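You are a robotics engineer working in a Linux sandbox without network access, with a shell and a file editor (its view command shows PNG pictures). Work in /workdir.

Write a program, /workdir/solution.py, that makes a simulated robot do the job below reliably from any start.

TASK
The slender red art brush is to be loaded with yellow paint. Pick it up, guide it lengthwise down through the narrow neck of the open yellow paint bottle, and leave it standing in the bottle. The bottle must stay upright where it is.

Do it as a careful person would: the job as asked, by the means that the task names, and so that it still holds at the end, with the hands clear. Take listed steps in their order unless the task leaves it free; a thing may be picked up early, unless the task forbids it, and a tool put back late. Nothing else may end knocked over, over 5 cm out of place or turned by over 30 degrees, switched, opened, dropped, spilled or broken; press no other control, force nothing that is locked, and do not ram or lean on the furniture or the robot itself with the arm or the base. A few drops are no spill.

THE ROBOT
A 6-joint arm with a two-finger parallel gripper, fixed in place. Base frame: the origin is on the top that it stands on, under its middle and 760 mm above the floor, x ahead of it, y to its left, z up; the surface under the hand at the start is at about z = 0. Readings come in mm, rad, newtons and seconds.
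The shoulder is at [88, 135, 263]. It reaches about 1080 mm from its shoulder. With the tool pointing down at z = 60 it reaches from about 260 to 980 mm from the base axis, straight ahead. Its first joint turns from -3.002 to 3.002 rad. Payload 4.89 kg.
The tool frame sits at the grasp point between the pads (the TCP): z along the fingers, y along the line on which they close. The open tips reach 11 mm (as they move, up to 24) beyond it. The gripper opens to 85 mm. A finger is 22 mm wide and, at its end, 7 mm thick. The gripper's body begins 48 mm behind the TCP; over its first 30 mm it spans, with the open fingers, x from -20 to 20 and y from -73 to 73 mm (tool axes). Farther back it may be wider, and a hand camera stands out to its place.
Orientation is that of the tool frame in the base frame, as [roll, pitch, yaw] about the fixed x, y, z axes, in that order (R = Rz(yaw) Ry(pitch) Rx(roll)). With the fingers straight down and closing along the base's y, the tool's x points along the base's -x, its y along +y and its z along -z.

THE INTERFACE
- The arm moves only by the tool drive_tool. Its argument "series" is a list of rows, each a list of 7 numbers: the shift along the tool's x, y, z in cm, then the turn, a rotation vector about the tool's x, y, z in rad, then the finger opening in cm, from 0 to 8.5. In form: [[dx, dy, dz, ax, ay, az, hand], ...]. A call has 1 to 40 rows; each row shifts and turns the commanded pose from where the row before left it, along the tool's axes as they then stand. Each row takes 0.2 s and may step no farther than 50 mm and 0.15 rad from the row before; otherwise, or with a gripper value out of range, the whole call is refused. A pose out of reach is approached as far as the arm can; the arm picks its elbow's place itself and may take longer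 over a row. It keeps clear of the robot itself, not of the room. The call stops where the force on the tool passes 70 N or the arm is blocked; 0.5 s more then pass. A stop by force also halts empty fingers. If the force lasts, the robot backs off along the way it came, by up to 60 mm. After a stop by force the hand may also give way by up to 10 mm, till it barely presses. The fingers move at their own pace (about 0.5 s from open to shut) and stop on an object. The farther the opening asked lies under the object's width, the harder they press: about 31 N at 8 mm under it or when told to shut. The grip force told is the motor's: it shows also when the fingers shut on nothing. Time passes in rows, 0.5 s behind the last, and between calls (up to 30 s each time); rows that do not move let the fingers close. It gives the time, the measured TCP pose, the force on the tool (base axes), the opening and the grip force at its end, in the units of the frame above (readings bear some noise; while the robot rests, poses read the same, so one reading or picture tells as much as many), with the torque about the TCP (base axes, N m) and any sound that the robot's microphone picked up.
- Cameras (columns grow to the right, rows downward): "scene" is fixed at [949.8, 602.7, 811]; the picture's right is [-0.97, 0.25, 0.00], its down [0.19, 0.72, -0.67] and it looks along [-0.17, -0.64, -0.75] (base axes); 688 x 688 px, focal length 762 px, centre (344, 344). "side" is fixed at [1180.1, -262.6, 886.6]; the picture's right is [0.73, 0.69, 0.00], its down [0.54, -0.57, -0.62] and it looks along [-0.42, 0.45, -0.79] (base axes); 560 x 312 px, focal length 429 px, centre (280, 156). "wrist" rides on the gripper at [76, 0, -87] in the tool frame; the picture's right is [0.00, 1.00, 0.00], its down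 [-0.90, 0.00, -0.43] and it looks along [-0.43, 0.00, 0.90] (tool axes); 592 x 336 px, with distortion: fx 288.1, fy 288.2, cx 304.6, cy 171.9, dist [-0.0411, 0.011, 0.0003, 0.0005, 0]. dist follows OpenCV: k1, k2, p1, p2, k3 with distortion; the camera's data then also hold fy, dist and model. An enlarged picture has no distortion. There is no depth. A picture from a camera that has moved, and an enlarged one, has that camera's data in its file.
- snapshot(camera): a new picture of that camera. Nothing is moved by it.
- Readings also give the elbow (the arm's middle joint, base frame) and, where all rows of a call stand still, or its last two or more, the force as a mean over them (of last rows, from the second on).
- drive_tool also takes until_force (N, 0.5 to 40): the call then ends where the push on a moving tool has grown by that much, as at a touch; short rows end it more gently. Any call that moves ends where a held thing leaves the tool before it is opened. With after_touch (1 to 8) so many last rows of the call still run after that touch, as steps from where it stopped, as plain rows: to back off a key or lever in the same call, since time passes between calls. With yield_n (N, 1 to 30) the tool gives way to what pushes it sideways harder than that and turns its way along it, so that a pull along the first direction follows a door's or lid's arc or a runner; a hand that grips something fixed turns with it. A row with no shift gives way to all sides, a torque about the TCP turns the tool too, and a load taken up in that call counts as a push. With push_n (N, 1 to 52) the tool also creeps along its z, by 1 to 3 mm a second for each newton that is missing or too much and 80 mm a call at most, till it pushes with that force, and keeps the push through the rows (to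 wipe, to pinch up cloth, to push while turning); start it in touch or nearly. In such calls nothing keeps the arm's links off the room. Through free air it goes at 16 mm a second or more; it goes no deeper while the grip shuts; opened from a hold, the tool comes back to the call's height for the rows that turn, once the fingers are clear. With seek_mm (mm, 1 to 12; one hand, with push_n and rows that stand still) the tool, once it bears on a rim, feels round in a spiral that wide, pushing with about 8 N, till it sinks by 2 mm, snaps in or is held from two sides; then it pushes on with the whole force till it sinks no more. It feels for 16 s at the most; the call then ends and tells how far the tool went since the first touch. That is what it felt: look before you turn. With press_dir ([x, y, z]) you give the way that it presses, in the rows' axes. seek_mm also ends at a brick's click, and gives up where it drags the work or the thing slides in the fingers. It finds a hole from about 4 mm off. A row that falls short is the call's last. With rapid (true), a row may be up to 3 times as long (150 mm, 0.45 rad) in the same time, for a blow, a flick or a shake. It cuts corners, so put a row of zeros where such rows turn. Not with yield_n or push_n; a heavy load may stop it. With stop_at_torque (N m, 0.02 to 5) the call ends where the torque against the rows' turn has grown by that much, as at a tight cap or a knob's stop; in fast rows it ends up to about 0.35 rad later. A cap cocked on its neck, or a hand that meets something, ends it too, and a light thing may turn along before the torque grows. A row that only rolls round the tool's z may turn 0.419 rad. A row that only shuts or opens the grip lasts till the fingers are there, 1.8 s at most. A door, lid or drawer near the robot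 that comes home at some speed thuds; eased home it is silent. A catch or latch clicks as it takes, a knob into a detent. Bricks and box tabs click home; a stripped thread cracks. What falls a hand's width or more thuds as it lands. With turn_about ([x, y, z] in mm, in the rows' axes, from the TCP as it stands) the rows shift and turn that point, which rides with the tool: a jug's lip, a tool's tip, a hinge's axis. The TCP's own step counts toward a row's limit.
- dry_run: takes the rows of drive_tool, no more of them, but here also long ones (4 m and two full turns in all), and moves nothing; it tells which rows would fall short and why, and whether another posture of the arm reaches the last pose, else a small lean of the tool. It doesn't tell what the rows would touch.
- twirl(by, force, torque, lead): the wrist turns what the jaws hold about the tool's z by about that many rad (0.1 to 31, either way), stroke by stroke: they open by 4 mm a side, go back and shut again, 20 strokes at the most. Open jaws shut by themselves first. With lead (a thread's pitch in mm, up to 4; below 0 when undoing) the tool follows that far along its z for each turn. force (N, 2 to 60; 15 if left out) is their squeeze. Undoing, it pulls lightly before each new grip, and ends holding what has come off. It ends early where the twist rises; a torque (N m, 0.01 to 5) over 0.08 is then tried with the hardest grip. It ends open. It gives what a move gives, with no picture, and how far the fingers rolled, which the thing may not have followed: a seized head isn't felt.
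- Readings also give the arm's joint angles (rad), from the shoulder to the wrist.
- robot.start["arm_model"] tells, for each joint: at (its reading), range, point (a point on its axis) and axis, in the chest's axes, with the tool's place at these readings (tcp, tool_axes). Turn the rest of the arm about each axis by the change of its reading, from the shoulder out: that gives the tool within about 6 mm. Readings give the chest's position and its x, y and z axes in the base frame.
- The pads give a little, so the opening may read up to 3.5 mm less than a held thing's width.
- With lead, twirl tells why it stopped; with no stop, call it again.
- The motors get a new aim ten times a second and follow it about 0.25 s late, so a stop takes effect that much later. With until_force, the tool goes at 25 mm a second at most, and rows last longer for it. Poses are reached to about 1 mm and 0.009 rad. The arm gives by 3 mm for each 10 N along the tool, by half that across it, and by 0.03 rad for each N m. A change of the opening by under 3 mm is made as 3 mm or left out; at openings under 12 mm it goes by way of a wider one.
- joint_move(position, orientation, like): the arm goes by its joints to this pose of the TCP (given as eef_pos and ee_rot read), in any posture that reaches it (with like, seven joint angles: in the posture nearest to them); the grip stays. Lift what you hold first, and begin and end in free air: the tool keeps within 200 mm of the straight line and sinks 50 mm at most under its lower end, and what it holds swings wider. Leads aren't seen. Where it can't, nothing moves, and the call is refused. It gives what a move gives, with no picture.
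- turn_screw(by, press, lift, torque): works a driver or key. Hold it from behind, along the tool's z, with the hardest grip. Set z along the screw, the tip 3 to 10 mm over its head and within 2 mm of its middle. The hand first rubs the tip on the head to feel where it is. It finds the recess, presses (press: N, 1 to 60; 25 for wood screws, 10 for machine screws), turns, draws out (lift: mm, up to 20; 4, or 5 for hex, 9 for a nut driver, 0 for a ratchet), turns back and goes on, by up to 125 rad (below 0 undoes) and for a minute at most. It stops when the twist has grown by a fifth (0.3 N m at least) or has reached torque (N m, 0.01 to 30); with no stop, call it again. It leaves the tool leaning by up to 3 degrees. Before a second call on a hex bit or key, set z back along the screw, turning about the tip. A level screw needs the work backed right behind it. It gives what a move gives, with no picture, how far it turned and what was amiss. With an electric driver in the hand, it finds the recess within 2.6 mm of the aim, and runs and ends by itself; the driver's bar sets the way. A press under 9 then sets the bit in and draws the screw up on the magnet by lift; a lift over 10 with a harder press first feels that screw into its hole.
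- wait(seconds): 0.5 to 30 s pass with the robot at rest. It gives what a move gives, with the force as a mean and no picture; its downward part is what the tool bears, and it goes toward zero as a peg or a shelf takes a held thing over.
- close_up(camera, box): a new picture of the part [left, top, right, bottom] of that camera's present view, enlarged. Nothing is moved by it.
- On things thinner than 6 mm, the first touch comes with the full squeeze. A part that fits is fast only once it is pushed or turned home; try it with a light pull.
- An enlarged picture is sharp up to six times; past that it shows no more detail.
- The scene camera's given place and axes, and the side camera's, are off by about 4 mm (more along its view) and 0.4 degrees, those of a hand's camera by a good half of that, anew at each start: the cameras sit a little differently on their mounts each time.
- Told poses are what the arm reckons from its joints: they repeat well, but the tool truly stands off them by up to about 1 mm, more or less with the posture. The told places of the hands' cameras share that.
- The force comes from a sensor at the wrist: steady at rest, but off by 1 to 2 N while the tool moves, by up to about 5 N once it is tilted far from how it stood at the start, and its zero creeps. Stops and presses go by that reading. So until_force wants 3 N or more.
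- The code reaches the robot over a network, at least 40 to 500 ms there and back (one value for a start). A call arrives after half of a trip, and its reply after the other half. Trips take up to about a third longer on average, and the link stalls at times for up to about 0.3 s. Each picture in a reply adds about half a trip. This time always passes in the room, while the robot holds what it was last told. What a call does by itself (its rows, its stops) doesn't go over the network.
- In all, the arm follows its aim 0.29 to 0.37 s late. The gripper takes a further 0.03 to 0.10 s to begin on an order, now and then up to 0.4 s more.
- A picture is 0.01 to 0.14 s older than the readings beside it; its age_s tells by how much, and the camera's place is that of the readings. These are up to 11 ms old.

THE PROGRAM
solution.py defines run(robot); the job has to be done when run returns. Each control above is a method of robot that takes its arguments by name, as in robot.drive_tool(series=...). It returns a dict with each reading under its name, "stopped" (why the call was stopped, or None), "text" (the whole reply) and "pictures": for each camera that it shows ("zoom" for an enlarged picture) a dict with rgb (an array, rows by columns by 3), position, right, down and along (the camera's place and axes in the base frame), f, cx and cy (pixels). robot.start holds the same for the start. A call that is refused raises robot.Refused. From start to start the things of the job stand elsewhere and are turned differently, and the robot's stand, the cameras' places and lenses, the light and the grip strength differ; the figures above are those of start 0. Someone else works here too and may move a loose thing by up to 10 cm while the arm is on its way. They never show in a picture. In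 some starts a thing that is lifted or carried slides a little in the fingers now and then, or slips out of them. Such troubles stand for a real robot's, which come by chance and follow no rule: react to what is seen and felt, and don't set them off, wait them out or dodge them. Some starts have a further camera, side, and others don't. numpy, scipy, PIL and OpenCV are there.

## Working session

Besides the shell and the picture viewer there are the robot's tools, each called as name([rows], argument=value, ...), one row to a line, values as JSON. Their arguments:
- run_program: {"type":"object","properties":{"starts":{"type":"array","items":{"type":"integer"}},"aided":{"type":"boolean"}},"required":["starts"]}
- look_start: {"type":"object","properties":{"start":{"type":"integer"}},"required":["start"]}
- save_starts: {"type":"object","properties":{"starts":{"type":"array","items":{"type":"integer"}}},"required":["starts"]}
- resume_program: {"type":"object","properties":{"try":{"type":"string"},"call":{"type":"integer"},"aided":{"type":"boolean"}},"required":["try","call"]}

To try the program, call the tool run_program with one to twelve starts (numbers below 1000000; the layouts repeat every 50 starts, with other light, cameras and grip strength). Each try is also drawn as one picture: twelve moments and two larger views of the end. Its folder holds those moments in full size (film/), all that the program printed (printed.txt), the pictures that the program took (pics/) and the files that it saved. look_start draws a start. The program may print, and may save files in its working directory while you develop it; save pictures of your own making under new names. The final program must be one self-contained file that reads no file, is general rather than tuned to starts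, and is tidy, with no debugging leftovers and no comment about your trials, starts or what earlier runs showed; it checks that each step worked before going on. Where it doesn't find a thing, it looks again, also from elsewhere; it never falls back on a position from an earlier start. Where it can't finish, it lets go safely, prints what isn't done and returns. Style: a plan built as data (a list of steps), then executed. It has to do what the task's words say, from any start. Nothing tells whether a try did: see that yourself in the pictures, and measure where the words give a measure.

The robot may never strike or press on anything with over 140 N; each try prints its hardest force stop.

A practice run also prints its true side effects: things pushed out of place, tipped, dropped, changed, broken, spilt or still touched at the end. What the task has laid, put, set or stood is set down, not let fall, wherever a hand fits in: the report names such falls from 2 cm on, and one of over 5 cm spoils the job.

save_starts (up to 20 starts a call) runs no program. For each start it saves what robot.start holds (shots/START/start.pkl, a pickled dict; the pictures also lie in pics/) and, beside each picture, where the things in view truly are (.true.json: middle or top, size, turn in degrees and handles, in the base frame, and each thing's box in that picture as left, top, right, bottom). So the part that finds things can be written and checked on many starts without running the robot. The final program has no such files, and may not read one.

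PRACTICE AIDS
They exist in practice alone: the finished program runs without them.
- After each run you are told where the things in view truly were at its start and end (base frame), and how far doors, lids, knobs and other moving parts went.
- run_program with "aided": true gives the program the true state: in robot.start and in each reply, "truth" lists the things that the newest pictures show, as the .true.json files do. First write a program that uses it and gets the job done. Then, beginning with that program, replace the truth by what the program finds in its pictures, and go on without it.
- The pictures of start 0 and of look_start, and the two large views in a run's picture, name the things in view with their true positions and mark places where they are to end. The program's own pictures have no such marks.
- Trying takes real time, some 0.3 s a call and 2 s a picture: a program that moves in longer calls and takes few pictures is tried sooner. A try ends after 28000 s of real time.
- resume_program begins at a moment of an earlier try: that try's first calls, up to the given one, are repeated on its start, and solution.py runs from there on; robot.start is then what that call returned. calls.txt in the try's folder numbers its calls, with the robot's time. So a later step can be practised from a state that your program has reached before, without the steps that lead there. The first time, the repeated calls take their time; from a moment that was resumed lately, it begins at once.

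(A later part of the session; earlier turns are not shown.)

```bash
cd /workdir && for s in 6 23; do echo "=== $s"; sed -n '/TEST DROP/,$p' runs/009_start$s/log.txt | cut -c1-210; done; grep -H "TEST DROP" runs/009*/log.txt | cut -c1-200
```

```text
=== 6
  TEST DROP in aim at the mouth [640.7, 91.2, 361.5] None
  #38 drive t=54 2 [640.7, 91.3, 361.5] w 0.0 F [0.0, 2.2, 1.2]  
aim at the mouth: the brush has slipped out of the fingers
STEP let go
  #39 drive t=56 2 [640.7, 91.2, 361.5] w 43.9 F [0.1, 2.3, 1.3]  
  #40 drive t=58 7 [677.8, 172.7, 401.4] w 43.9 F [-0.7, 1.9, 1.0]  
STEP check that it stands
check that it stands: the brush is not seen standing in the bottle
STEP find the bottle
STEP find the brush
  #49 drive t=62 9 [874.0, -5.2, 237.3] w 85.3 F [-0.8, 1.3, -0.1]  
  #51 drive t=64 2 [911.9, -15.2, 236.9] w 85.3 F [-0.9, 0.2, -0.3]  
  #54 drive t=69 9 [591.2, 114.9, 238.0] w 85.3 F [0.2, 0.4, 0.3]  
  #56 drive t=70 2 [631.9, 115.3, 237.7] w 85.3 F [-0.6, 0.6, -0.1]  
  FOUND [515.6  77.4   4.7] 21.0 centre err [-2.4 -0.3  0.7] true yaw 20.0 z [-5.0, 13.0]
STEP survey the table
  #58 drive t=73 5 [574.2, 23.2, 404.2] w 85.3 F [-0.4, 0.7, -0.8]  
  #60 drive t=74 2 [609.6, 2.8, 403.2] w 85.3 F [-0.4, 0.9, -0.4]  
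  #63 drive t=79 12 [470.6, 93.9, 433.2] w 85.3 F [-0.3, 0.3, 0.6]  
  #65 drive t=80 2 [498.5, 122.3, 433.4] w 85.3 F [-0.5, 0.5, -0.2]  
STEP lay the brush ready
STEP pick up the brush
  GRIP st 48 skew 0 flip 0 lean 40 open 24 room,gap [124.   18.8]
  #67 drive t=86 21 [555.0, 93.2, 136.1] w 24.1 F [-0.3, 2.2, -2.3]  
  LOOK #70 [516.5  77.9   4.7] 21.4 centre err [-1.8  0.8  0.7] true yaw 20.0 z [-5.0, 13.0]
  #71 drive t=88 5 [554.5, 92.9, 70.3] w 24.1 F [0.5, 2.9, -1.8]  
  LOOK #72 [516.5  77.7   4.7] 21.4 centre err [-1.7  0.8  0.7] true yaw 20.0 z [-5.0, 13.0]
  #73 drive t=91 9 [554.3, 93.0, 29.0] w 24.1 F [1.1, 3.4, -2.1]  
  LOOK #74 [517.4  78.2   4.7] 21.5 centre err [-0.9  1.5  0.7] true yaw 20.0 z [-5.0, 13.0]
  #75 drive t=93 7 [555.0, 93.7, 25.4] w 24.1 F [0.7, 2.6, -1.7] stopped in row 7: the force on the tool changed by as much a 
  #76 drive t=94 1 [555.0, 93.7, 25.4] w 24.1 F [0.5, 2.4, -1.4]  
  #77 drive t=96 2 [555.0, 93.6, 25.5] w 5.1 F [0.7, 2.6, -0.7]  
  #78 drive t=97 5 [554.7, 118.1, 70.7] w 5.1 F [0.1, 3.3, -2.6]  
STEP bring it to the bottle
  #79 drive t=104 31 [517.3, 81.1, 311.7] w 5.1 F [0.9, 4.5, -3.2]  
  FIT mouth ['wrist', 'scene', 'side'] lines ['scene', 'side', 'wrist'] ferrule ['scene', 'side', 'wrist'] misfit 0.6
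  AIM #86 off 95.3 tip [535.7  89.3 127. ] pitch -0.2 yaw 1.0 slide 0.5 mouth [629.3  69.7 153.1] centre err [-0.9  0.6 -0.5] true yaw 121.0 z [127.0, 352.0] mouth err [-1.7 -0.3]
  side -165.0 -1
STEP aim at the mouth
  #87 drive t=108 8 [608.8, 63.8, 361.6] w 5.1 F [0.4, 3.6, -3.2]  
  FIT mouth ['wrist', 'scene', 'side'] lines ['scene', 'side', 'wrist'] ferrule ['scene', 'side', 'wrist'] misfit 0.6
  AIM #92 off 1.6 tip [630.2  68.6 177.2] pitch -0.2 yaw 0.8 slide 0.4 mouth [629.4  69.9 153.1] centre err [-1.4 -0.1 -0.3] true yaw 114.0 z [177.0, 402.0] mouth err [-1.6 -0.1]
STEP lower it to the bottom
  #93 drive t=111 4 [609.7, 64.4, 344.0] w 5.1 F [0.7, 3.4, -2.5]  
  #94 drive t=113 9 [608.6, 64.3, 302.4] w 5.1 F [1.7, 4.0, -2.8]  
  FIT mouth ['wrist', 'scene', 'side'] lines ['scene', 'side', 'wrist'] ferrule ['scene', 'side', 'wrist'] misfit 0.5
  AIM #99 off 0.9 tip [628.7  69.9 118. ] pitch -0.2 yaw 0.8 slide 0.3 mouth [629.7  69.8 153.1] centre err [-1.1  0.8 -0.5] true yaw 123.0 z [118.0, 343.0] mouth err [-1.3 -0.2]
  #100 drive t=117 10 [608.8, 65.3, 254.0] w 5.1 F [0.6, 3.8, -3.2]  
  #101 drive t=120 9 [609.3, 63.9, 212.1] w 5.1 F [0.5, 4.3, -2.9]  
  #102 drive t=124 21 [609.0, 64.0, 188.5] w 5.1 F [0.4, 3.6, -2.3] stopped in row 19: the force on the tool changed by as much  
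STEP let go
  #103 drive t=126 2 [609.0, 64.0, 188.5] w 43.9 F [0.6, 3.7, -2.7]  
  #104 drive t=128 7 [522.0, 40.2, 227.4] w 43.9 F [1.4, 4.2, -3.1]  
STEP check that it stands
STEP set it down if it fell in
STEP clear the hand away
  #107 drive t=131 5 [493.3, 31.6, 327.6] w 43.9 F [-0.6, 3.1, -2.9]  
The brush stands in the yellow paint bottle.
=== 23
  TEST DROP in aim at the mouth [610.7, 104.8, 361.3] None
  #88 drive t=125 2 [610.7, 104.8, 361.3] w 0.0 F [1.5, 2.8, -1.2]  
aim at the mouth: the brush has slipped out of the fingers
STEP let go
  #89 drive t=127 2 [610.7, 104.8, 361.3] w 43.5 F [1.9, 2.9, -1.0]  
  #90 drive t=129 7 [532.6, 149.9, 400.7] w 43.5 F [2.3, 3.4, -1.3]  
STEP check that it stands
STEP set it down if it fell in
  #93 drive t=131 5 [565.6, 113.9, 236.0] w 59.5 F [1.9, 3.0, -0.7]  
  #94 drive t=136 20 [643.2, 68.6, 196.3] w 59.5 F [1.9, 3.5, -1.3]  
  #95 drive t=138 2 [643.4, 68.8, 196.7] w 4.4 F [2.7, 3.3, -1.1]  
  #96 drive t=140 6 [643.5, 68.9, 226.2] w 4.4 F [2.5, 2.9, -1.0]  
  #97 drive t=145 30 [644.2, 68.7, 195.5] w 4.4 F [2.3, 3.0, 0.1] stopped in row 24: the force on the tool changed by as much  
  #98 drive t=146 2 [644.2, 68.7, 195.5] w 43.9 F [1.5, 3.1, -0.5]  
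  #99 drive t=148 7 [566.5, 113.5, 235.7] w 43.9 F [2.6, 2.6, -1.3]  
STEP clear the hand away
  #102 drive t=150 5 [540.1, 127.5, 335.9] w 43.9 F [1.8, 2.5, -1.3]  
The brush stands in the yellow paint bottle.
runs/009_start1/log.txt:  TEST DROP in bring it to the bottle [641.6, 109.9, 248.7] None
runs/009_start13/log.txt:  TEST DROP in bring it to the bottle [786.9, -6.0, 280.6] None
runs/009_start17/log.txt:  TEST DROP in bring it to the bottle [769.1, 27.5, 339.5] None
runs/009_start19/log.txt:  TEST DROP in bring it to the bottle [843.6, 55.7, 208.6] None
runs/009_start2/log.txt:  TEST DROP in lower it to the bottom [847.5, -82.9, 272.7] None
runs/009_start21/log.txt:  TEST DROP in aim at the mouth [663.1, 44.8, 327.2] None
runs/009_start23/log.txt:  TEST DROP in aim at the mouth [610.7, 104.8, 361.3] None
runs/009_start3/log.txt:  TEST DROP in bring it to the bottle [725.4, 121.4, 152.7] None
runs/009_start32/log.txt:  TEST DROP in bring it to the bottle [1007.2, 138.5, 307.1] None
runs/009_start6/log.txt:  TEST DROP in aim at the mouth [640.7, 91.2, 361.5] None
runs/009_start7/log.txt:  TEST DROP in bring it to the bottle [875.7, 112.3, 342.2] None
runs/009_start9/log.txt:  TEST DROP in lower it to the bottom [373.3, 110.0, 323.2] None
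```

```bash
cd /workdir && for s in 3 7; do echo "=== $s"; grep -B3 -A0 "left the tool\|TEST DROP" runs/009_start$s/log.txt | cut -c1-180; grep "FOUND\|GRIP\|AIM" runs/009_start$s/log.txt | cut -c1-150; done; cat runs/009_start6/printed.txt
```

```text
=== 3
  #46 drive t=70 2 [722.8, 111.3, 24.8] w 4.8 F [-0.9, 1.2, -2.8]  
  #47 drive t=71 4 [722.5, 110.8, 69.7] w 4.8 F [-1.1, 1.3, -3.6]  
STEP bring it to the bottle
  #48 drive t=73 34 [722.1, 111.3, 180.6] w 0.0 F [-1.0, 1.1, -3.0] stopped in row 5: the held thing left the tool; the commande 
--
  #78 drive t=114 2 [726.0, 122.0, 24.7] w 4.8 F [-0.7, 1.2, -2.9]  
  #79 drive t=116 4 [725.6, 122.1, 69.5] w 4.8 F [-0.9, 1.1, -3.6]  
STEP bring it to the bottle
  TEST DROP in bring it to the bottle [725.4, 121.4, 152.7] None
--
  #111 drive t=158 7 [728.8, 122.9, 24.7] w 24.5 F [-1.5, 1.1, -2.3] stopped in row 7: the force on the tool changed by as much a 
  #112 drive t=159 1 [728.8, 122.9, 24.7] w 24.5 F [-1.5, 1.5, -2.6]  
  #113 drive t=161 2 [728.9, 122.9, 24.8] w 4.8 F [-1.0, 1.3, -2.6]  
  #114 drive t=163 4 [728.5, 122.6, 69.9] w 0.0 F [-1.3, 1.1, -4.0] stopped in row 4: the held thing left the tool; the commande 
--
  #138 drive t=201 2 [729.6, 126.3, 24.7] w 4.8 F [-0.9, 0.8, -2.8]  
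  #139 drive t=203 4 [730.0, 126.6, 69.8] w 4.8 F [-0.5, 0.8, -3.6]  
STEP bring it to the bottle
  #140 drive t=207 33 [645.2, 174.5, 358.2] w 0.0 F [1.2, 1.0, -2.9] stopped in row 17: the held thing left the tool; the command 
--
  #169 drive t=248 7 [692.2, 162.5, 25.0] w 24.5 F [-3.0, 0.6, -3.5] stopped in row 7: the force on the tool changed by as much a 
  #170 drive t=249 1 [692.2, 162.5, 25.0] w 24.5 F [-2.8, 1.0, -3.8]  
  #171 drive t=251 2 [692.3, 162.5, 25.1] w 4.8 F [-2.8, 1.1, -3.9]  
  #172 drive t=252 4 [692.1, 162.4, 70.3] w 0.0 F [-3.0, 0.9, -4.7] stopped in row 4: the held thing left the tool; the commande 
  FOUND [777.3 122.4   4.7] -84.2 centre err [ 0.6 -0.5 -0.3] true yaw -85.0 z [0.0, 10.0]
  GRIP st 48 skew 7 flip 0 lean 35 open 24 room,gap [104.3  17.2]
  FOUND [733.1 152.    4.7] -101.4 centre err [ 2.9  3.7 -0.3] true yaw -101.0 z [0.0, 10.0]
  GRIP st 48 skew 7 flip 0 lean 40 open 24 room,gap [96.9 25.7]
  FOUND [730.1 160.8   4.7] -94.9 centre err [ 2.5  0.7 -0.3] true yaw -95.0 z [-1.0, 11.0]
  GRIP st 48 skew 0 flip 0 lean 40 open 24 room,gap [97.4 25.7]
  FOUND [731.2 164.7   4.7] -95.4 centre err [ 0.6  4.7 -0.3] true yaw -95.0 z [-1.0, 11.0]
  GRIP st 48 skew 0 flip 0 lean 40 open 24 room,gap [97.9 24.7]
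  FOUND [736.5 163.6   4.7] -96.5 centre err [ 2.8  0.8 -0.3] true yaw -96.0 z [-1.0, 11.0]
  GRIP st 48 skew 7 flip 0 lean 40 open 24 room,gap [95.3 25.7]
  FOUND [710.  202.7   4.7] -115.4 centre err [2.7 5.  0.7] true yaw -113.0 z [-4.0, 12.0]
  GRIP st 48 skew 0 flip 0 lean 40 open 24 room,gap [113.2  23.8]
  FOUND [713.4 199.7   4.7] -115.2 centre err [3.5 0.9 0.7] true yaw -114.0 z [-4.0, 12.0]
  GRIP st 48 skew 0 flip 0 lean 40 open 24 room,gap [112.9  20.3]
  AIM #205 off 91.8 tip [422.7 168.3 123.4] pitch 0.4 yaw -0.2 slide 3.1 mouth [464.5  86.9 153.1] centre err [-0.9 -0.7  0.8] true yaw -82.0 z [122.0
  AIM #211 off 0.5 tip [464.9  86.9 177. ] pitch 0.4 yaw -0.2 slide 2.8 mouth [464.5  87.2 153.1] centre err [-1.6 -0.3  1.5] true yaw -82.0 z [176.0,
  AIM #218 off 0.7 tip [464.1  86.3 118. ] pitch 0.5 yaw -0.2 slide 3.0 mouth [464.2  87.1 153.2] centre err [-1.8 -1.3  1.5] true yaw -99.0 z [117.0,
=== 7
  #50 drive t=70 1 [1067.5, 138.1, 25.2] w 33.2 F [0.8, -0.7, 1.5]  
  #51 drive t=71 2 [1067.6, 138.6, 26.7] w 5.5 F [0.5, -0.5, 3.4]  
  #52 drive t=73 5 [1042.0, 138.8, 70.9] w 5.2 F [0.1, -0.2, 0.3]  
  #53 drive t=75 10 [957.7, 99.6, 128.2] w 0.0 F [0.0, -0.4, 1.1] stopped in row 6: the held thing left the tool; the commande 
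--
  #78 drive t=118 2 [1021.0, 134.7, 25.8] w 5.2 F [0.0, -0.9, 1.4]  
  #79 drive t=119 4 [1020.9, 134.8, 70.5] w 5.2 F [-0.1, -0.4, 0.8]  
STEP bring it to the bottle
  TEST DROP in bring it to the bottle [875.7, 112.3, 342.2] None
--
  #112 drive t=156 2 [931.1, 111.1, 26.6] w 5.2 F [-0.7, 0.2, 2.5]  
  #113 drive t=158 4 [931.3, 110.7, 71.9] w 5.2 F [-1.0, 0.0, 1.1]  
STEP bring it to the bottle
  #114 drive t=160 30 [831.5, 97.5, 250.2] w 0.0 F [-0.9, -0.1, 1.0] stopped in row 8: the held thing left the tool; the commande 
  FOUND [984.6 194.8   4.7] -76.3 centre err [-2.8  4.5 -0.3] true yaw -76.0 z [0.0, 10.0]
  GRIP st 48 skew 14 flip 0 lean 40 open 24 room,gap [11.7 16.8]
  FOUND [1044.2  180.7    4.7] -55.7 centre err [ 1.6  3.8 -0.3] true yaw -56.0 z [-1.0, 11.0]
  GRIP st 55 skew 28 flip 0 lean 40 open 33 room,gap [ 5.1 14. ]
  FOUND [977.9 156.7   4.7] -32.5 centre err [-5.3  3.2 -0.3] true yaw -33.0 z [0.0, 10.0]
  GRIP st 48 skew -7 flip 0 lean 40 open 24 room,gap [42.  20.4]
  FOUND [917.4 162.1   4.7] -78.3 centre err [-0.7  5.   0.7] true yaw -79.0 z [-7.0, 14.0]
  GRIP st 48 skew -14 flip 0 lean 30 open 24 room,gap [22.4 11.6]
  FOUND [867.4 211.7   4.7] -94.2 centre err [-5.9  2.5  0.7] true yaw -95.0 z [-5.0, 13.0]
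  GRIP st 125 skew 0 flip 180 lean 0 open 20 room,gap [125.4  23.3]
  GRIP st 48 skew 0 flip 0 lean 40 open 24 room,gap [124.2  25.7]
  FOUND [778.3 159.2   4.7] -29.9 centre err [3.8 0.1 0.7] true yaw -31.0 z [-5.0, 13.0]
  GRIP st 48 skew 0 flip 0 lean 40 open 24 room,gap [124.1  23.7]
  AIM #197 off 90.9 tip [753.5  64.7 125.9] pitch -0.2 yaw 0.4 slide 1.3 mouth [794.8 -16.5 153.1] centre err [-0.1  0.5  1.4] true yaw 66.0 z [125.0,
  AIM #203 off 0.6 tip [794.6 -15.5 175.9] pitch -0.2 yaw 0.5 slide 1.7 mouth [794.9 -16.  153.1] centre err [-0.1  0.9  0.4] true yaw 73.0 z [175.0, 
  AIM #210 off 0.8 tip [795.2 -16.9 119. ] pitch -0.2 yaw 0.3 slide 2.0 mouth [795.  -15.9 153.1] centre err [0.1 0.6 0.5] true yaw 58.0 z [119.0, 344
aim at the mouth: the brush has slipped out of the fingers
check that it stands: the brush is not seen standing in the bottle
The brush stands in the yellow paint bottle.
```

View /workdir/runs/009_start23/film.png

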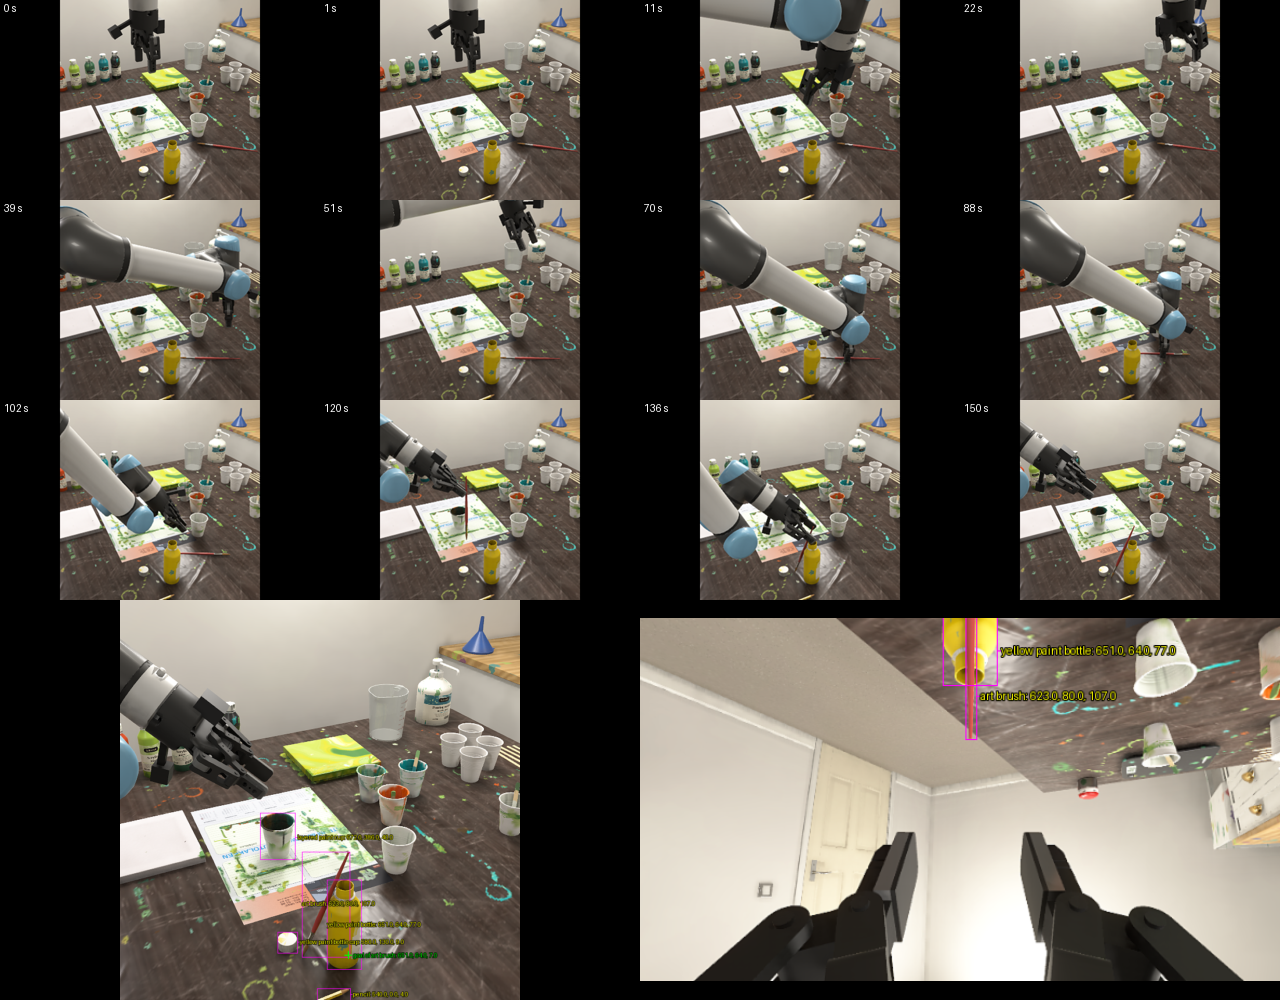

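```bash
cd /workdir && wc -l src/*.py && cat build.sh && cat src/a_head.py src/b_see.py
```

```text
   68 src/a_head.py
  214 src/b_see.py
  102 src/c_arm.py
  117 src/d_table.py
  249 src/e_plan.py
   50 src/f_aim.py
  488 src/g_job.py
 1288 total
#!/bin/bash
# build.sh final | dev [noside] [drop LO HI]
cat src/a_head.py src/b_see.py src/c_arm.py src/d_table.py src/e_plan.py src/f_aim.py src/g_job.py > core.py
cp core.py solution.py
if [ "$1" != final ]; then
  echo "NO_SIDE = False; DROP = None; DROP_STEP = None" >> solution.py
  shift; for a in "$@"; do echo "$a" >> solution.py; done
  cat dev/hooks.py >> solution.py
fi
python3 -c "import ast;ast.parse(open('solution.py').read())"
"""Stand the red art brush, bristles down, in the open yellow paint bottle.

The brush is pinched near the end of its handle with the hand leaning, so that it can be hung
upright and lowered until the bristles touch the bottom.  A brush that lies badly for that grip
is first laid down afresh.  Lengths are in mm and angles in rad, in the base frame.
"""
from collections import namedtuple
from itertools import product

import cv2
import numpy as np
from scipy import ndimage, optimize
from scipy.spatial.transform import Rotation

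EX, EY, UP = np.eye(3)
DEG = np.pi / 180

# The brush.  A station is a distance from the end of the handle.
BRUSH_LENGTH = 225.0
HANDLE_LENGTH = 168.0
HANDLE_WIDTHS = ([0, 48, 138, HANDLE_LENGTH], [3.2, 6.0, 9.2, 6.8])
BRUSH_REST_HEIGHT = 4.7
BALANCE_STATION = 125.0
DIP_STATION = 48.0

# The bottle.
RIM_HEIGHT = 153.0
MOUTH_RADIUS = 12.0
BOTTLE_RADII = ([0, 108, 122, 133, 135, RIM_HEIGHT], [26, 26, 22, 16, 13.4, 13.4])
BOTTLE_FLOOR = 6.0

# The fingers.
TIP_REACH = 24.2
PAD_HALF_WIDTH = 11.0
FINGER_DROP = 29.0

Brush = namedtuple("Brush", "butt along")


class StepFailed(Exception):
    """A step found that it has not worked."""


def unit(v):
    return v / np.linalg.norm(v, axis=-1, keepdims=True)


def heading(azimuth):
    azimuth = np.asarray(azimuth, float)
    return np.stack([np.cos(azimuth), np.sin(azimuth), np.zeros_like(azimuth)], -1)


def azimuth_of(v):
    return np.arctan2(v[..., 1], v[..., 0])


def dot(a, b):
    return np.sum(a * b, -1)


def length(v):
    return np.linalg.norm(v, axis=-1)


def combinations(*values):
    """One array for each argument; together they run through all combinations."""
    return [v.ravel() for v in np.meshgrid(*values, indexing="ij")]


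# ---------------------------------------------------------------- pictures

class View:
    """One picture, with the place and the lens of its camera."""

    def __init__(self, camera, picture):
        self.camera = camera
        self.rgb = np.asarray(picture["rgb"], np.float32)
        self.eye = np.asarray(picture["position"], float)
        self.axes = np.array([picture[k] for k in ("right", "down", "along")], float)
        self.focal = np.array([picture["f"], picture.get("fy") or picture["f"]], float)
        self.centre = np.array([picture["cx"], picture["cy"]], float)
        self.dist = picture.get("dist")
        self.size = np.array(self.rgb.shape[1::-1])

    def project(self, points):
        """Pixel coordinates of points, and whether they lie in the picture."""
        local = (np.asarray(points, float) - self.eye) @ self.axes.T
        depth = np.maximum(local[..., 2], 1.0)
        x, y = local[..., 0] / depth, local[..., 1] / depth
        if self.dist is not None:
            k1, k2, p1, p2, k3 = self.dist[:5]
            r2 = np.minimum(x * x + y * y, 3.0)
            gain = 1 + r2 * (k1 + r2 * (k2 + r2 * k3))
            x, y = (x * gain + 2 * p1 * x * y + p2 * (r2 + 2 * x * x),
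                    y * gain + 2 * p2 * x * y + p1 * (r2 + 2 * y * y))
        pixel = np.stack([x, y], -1) * self.focal + self.centre
        inside = (local[..., 2] > 20) & np.all((pixel > 1) & (pixel < self.size - 1), -1)
        return pixel, inside

    def sample(self, image, points):
        """Values of an image-sized map at points (0 outside), and which lie in the picture."""
        pixel, inside = self.project(points)
        rows_columns = np.moveaxis(pixel[..., ::-1] - 0.5, -1, 0)
        return ndimage.map_coordinates(image, rows_columns, order=1) * inside, inside

    def channels(self):
        return np.moveaxis(self.rgb, -1, 0)

    def redness(self):
        r, g, b = self.channels()
        return np.clip(np.minimum(r - g, r - 2 * g + b) / 120, 0, 1)

    def tanness(self):
        r, g, b = self.channels()
        return np.clip(np.minimum(1.5 * (r - g), g - b) / 30, 0, 1)

    def yellowness(self):
        r, g, b = self.channels()
        top = np.maximum(r, g) + 20
        strong = np.clip(((np.minimum(r, g) - b) / top - 0.25) / 0.15, 0, 1)
        not_green = np.clip(((r - g) / top + 0.07) / 0.05, 0, 1)
        not_orange = np.clip((0.32 - (r - g) / top) / 0.07, 0, 1)
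        return strong * not_green * not_orange


def plane_grid(middle, u, v, half_u, half_v, step):
    """Points of a rectangle, as an array of rows (along v) by columns (along u)."""
    a = np.arange(-half_u, half_u + step / 2, step)
    b = np.arange(-half_v, half_v + step / 2, step)
    return middle + a[None, :, None] * u + b[:, None, None] * v


# ---------------------------------------------------------------- the bottle in a picture

def spot_bottle(view, middle, half):
    """Rough place of the mouth from the bottle's yellow outline, and the match (0 to 1)."""
    yellow = view.yellowness()
    heights = np.array([4, 20, 45, 70, 88, 98, 108, 118, 127, 143, 150])
    radii = np.interp(heights, *BOTTLE_RADII)
    weights = np.where(heights > 80, 1.0, 0.5)
    for half, step in ((half, 10.0), (14.0, 2.0)):
        feet = plane_grid(middle * [1, 1, 0], EX, EY, half, half, step).reshape(-1, 3)
        across = unit(np.cross(UP, feet - view.eye))[:, None]
        axis = feet[:, None] + heights[:, None] * UP

        def band(offsets):
            sides = [view.sample(yellow, axis + s * offsets[:, None] * across)[0] for s in (-1, 1)]
            return np.mean(sides, 0) @ weights / weights.sum()

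        match = (band(0.3 * radii) + band(0.8 * radii)) / 2 - band(radii + 10)
        beyond = unit((feet - view.eye) * [1, 1, 0]) * 26 + feet + RIM_HEIGHT * UP
        match -= 0.25 * view.sample(yellow, beyond)[0]
        middle = feet[np.argmax(match)]
    return middle + RIM_HEIGHT * UP, match.max()


def fit_mouth(view, guess, half):
    """The middle of the bright rim round the darker opening, or None."""
    light = np.log(ndimage.gaussian_filter(view.rgb[..., :2].mean(-1), 0.7) + 10)
    yellow = view.yellowness()
    spokes = heading(np.linspace(0, 2 * np.pi, 48, endpoint=False))
    middle = guess * [1, 1, 0] + RIM_HEIGHT * UP
    for half, step in ((half, 0.7), (1.0, 0.1)):
        places = plane_grid(middle, EX, EY, half, half, step).reshape(-1, 1, 3)
        inner = places + (MOUTH_RADIUS - 1.0) * spokes
        rim = places + (MOUTH_RADIUS + 0.6) * spokes
        (dark, seen_dark), (bright, seen_bright) = view.sample(light, inner), view.sample(light, rim)
        edge = np.tanh((bright - dark) / 0.2) * seen_dark * seen_bright
        match = np.mean(edge * (0.3 + 0.7 * view.sample(yellow, inner)[0]), 1)
        middle = places[np.argmax(match), 0]
    return middle if match.max() > 0.3 else None


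# ---------------------------------------------------------------- the brush in a picture

Trace = namedtuple("Trace", "brush match seen ferrule")
HANDLE_MATCH = 0.6


def handle_mask(station, offset):
    """How far the red handle covers points given along and across its axis (0 to 1)."""
    half_width = np.interp(station, *HANDLE_WIDTHS) / 2
    ends = np.minimum(station, HANDLE_LENGTH - station)
    return np.clip(half_width - np.abs(offset) + 0.5, 0, 1) * np.clip(ends + 0.5, 0, 1)


def red_streaks(view, red, middle, u, v, half_u, half_v, angles):
    """The likeliest places and directions of a thin red streak within a plane."""
    step = 2.0
    grid = plane_grid(middle, u, v, half_u, half_v, step)
    flat = view.sample(red, grid)[0].astype(np.float32)
    disk = cv2.getStructuringElement(cv2.MORPH_ELLIPSE, (11, 11))
    thin = np.minimum(cv2.morphologyEx(flat, cv2.MORPH_TOPHAT, disk), 0.35)
    b, a = np.mgrid[-38:39, -38:39] * step
    best, best_angle = np.full(flat.shape, -1.0), np.zeros(flat.shape)
    for angle in angles:
        along = np.abs(a * np.cos(angle) + b * np.sin(angle)) < 75
        off = np.abs(b * np.cos(angle) - a * np.sin(angle))
        core, flank = along & (off < 3), along & (off > 8) & (off < 14)
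        kernel = (core / core.sum() - flank / flank.sum()).astype(np.float32)
        response = cv2.filter2D(thin, -1, kernel, borderType=cv2.BORDER_CONSTANT)
        best_angle[response > best] = angle
        best = np.maximum(best, response)
    streaks = []
    for _ in range(3):
        at = np.unravel_index(np.argmax(best), best.shape)
        if best[at] > 0.03:
            streaks.append((grid[at], np.cos(best_angle[at]) * u + np.sin(best_angle[at]) * v))
        best[length(grid - grid[at]) < 70] = -1
    return streaks


def trace_handle(view, red, middle, along, normal):
    """Fit the tapered handle to a red streak that runs through middle in the way of along."""
    stations, offsets = np.arange(-170.0, 171.0), np.arange(-10, 10.1, 0.5)
    for _ in range(3):
        across = np.cross(normal, along)
        strip, seen = view.sample(red, plane_grid(middle, along, across, 170, 10, 0.5)[:, ::2])
        seen = seen.all(0)
        flanks = np.maximum(strip[:4].mean(0), strip[-4:].mean(0))
        strip = np.maximum(strip - flanks, 0) * seen
        level = np.percentile(strip.max(0), 85)
        if level < 0.12:
            return None
        strip = np.clip(strip / level, 0, 1)
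        body = np.maximum(strip - 0.3, 0)
        on = ndimage.binary_opening(body.sum(0) > 1.5, np.ones(7))
        if on.sum() < 35:
            return None
        centres = (offsets @ body)[on] / body.sum(0)[on]
        weights = np.ones(on.sum())
        for _ in range(6):
            slope, shift = np.polyfit(stations[on], centres, 1, w=weights)
            weights = 1 / np.hypot(1, (centres - shift - slope * stations[on]) / 0.4)
        middle, along = middle + shift * across, unit(along + slope * across)

    butts = np.arange(-170.0, 3.0)
    model = handle_mask(stations - butts[:, None, None], offsets[:, None]) * seen
    overlap = np.einsum("kij,ij->k", model, strip)
    norms = np.sqrt(np.sum(model ** 2, (1, 2)) * np.sum(strip ** 2)) + 1e-6
    best = np.argmax(overlap / norms)
    station = stations - butts[best]
    shown = station[on & (station > 0) & (station < HANDLE_LENGTH)]
    if len(shown) < 35:
        return None

    core = strip[np.abs(offsets) <= 2.5].mean(0)
    drop = np.convolve(core, np.r_[-np.ones(4), 0, np.ones(4)] / 4, "same")
    drop *= (np.abs(station - HANDLE_LENGTH) < 15) & ndimage.binary_erosion(seen, np.ones(9))
    ferrule = middle + stations[np.argmax(drop)] * along if drop.max() > 0.45 else None
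    brush = Brush(middle + butts[best] * along, along)
    return Trace(brush, overlap[best] / norms[best], (shown[0], shown[-1]), ferrule)


def find_lying_brush(view, middle, half):
    """The best trace of the brush lying on the table round middle, or None."""
    red = view.redness()
    middle = middle * [1, 1, 0] + BRUSH_REST_HEIGHT * UP
    streaks = red_streaks(view, red, middle, EX, EY, half, half, np.arange(0, 180, 3) * DEG)
    traces = [trace_handle(view, red, place, way * along, UP)
              for (place, along), way in product(streaks, (1, -1))]
    tan = view.tanness()

    def with_bristles(trace):
        butt, along = trace.brush
        patch = view.sample(tan, plane_grid(butt + 207 * along, along, np.cross(UP, along), 9, 8, 1.0))[0]
        return trace.match + 0.3 * (patch[6:11].mean() - patch[[0, -1]].mean())

    return max((t for t in traces if t and t.match > HANDLE_MATCH), key=with_bristles, default=None)


def find_upheld_brush(view, expected):
    """The trace of a brush that is off the table and roughly as expected, or None."""
    red = view.redness()
    middle = expected.butt + HANDLE_LENGTH / 2 * expected.along
    across = unit(np.cross(expected.along, middle - view.eye))
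    normal = np.cross(expected.along, across)
    streaks = red_streaks(view, red, middle, expected.along, across, 130, 70,
                          np.arange(-42, 43, 3) * DEG)
    traces = [trace_handle(view, red, place, along, normal) for place, along in streaks]
    return max(filter(None, traces), key=lambda trace: trace.match, default=None)
```

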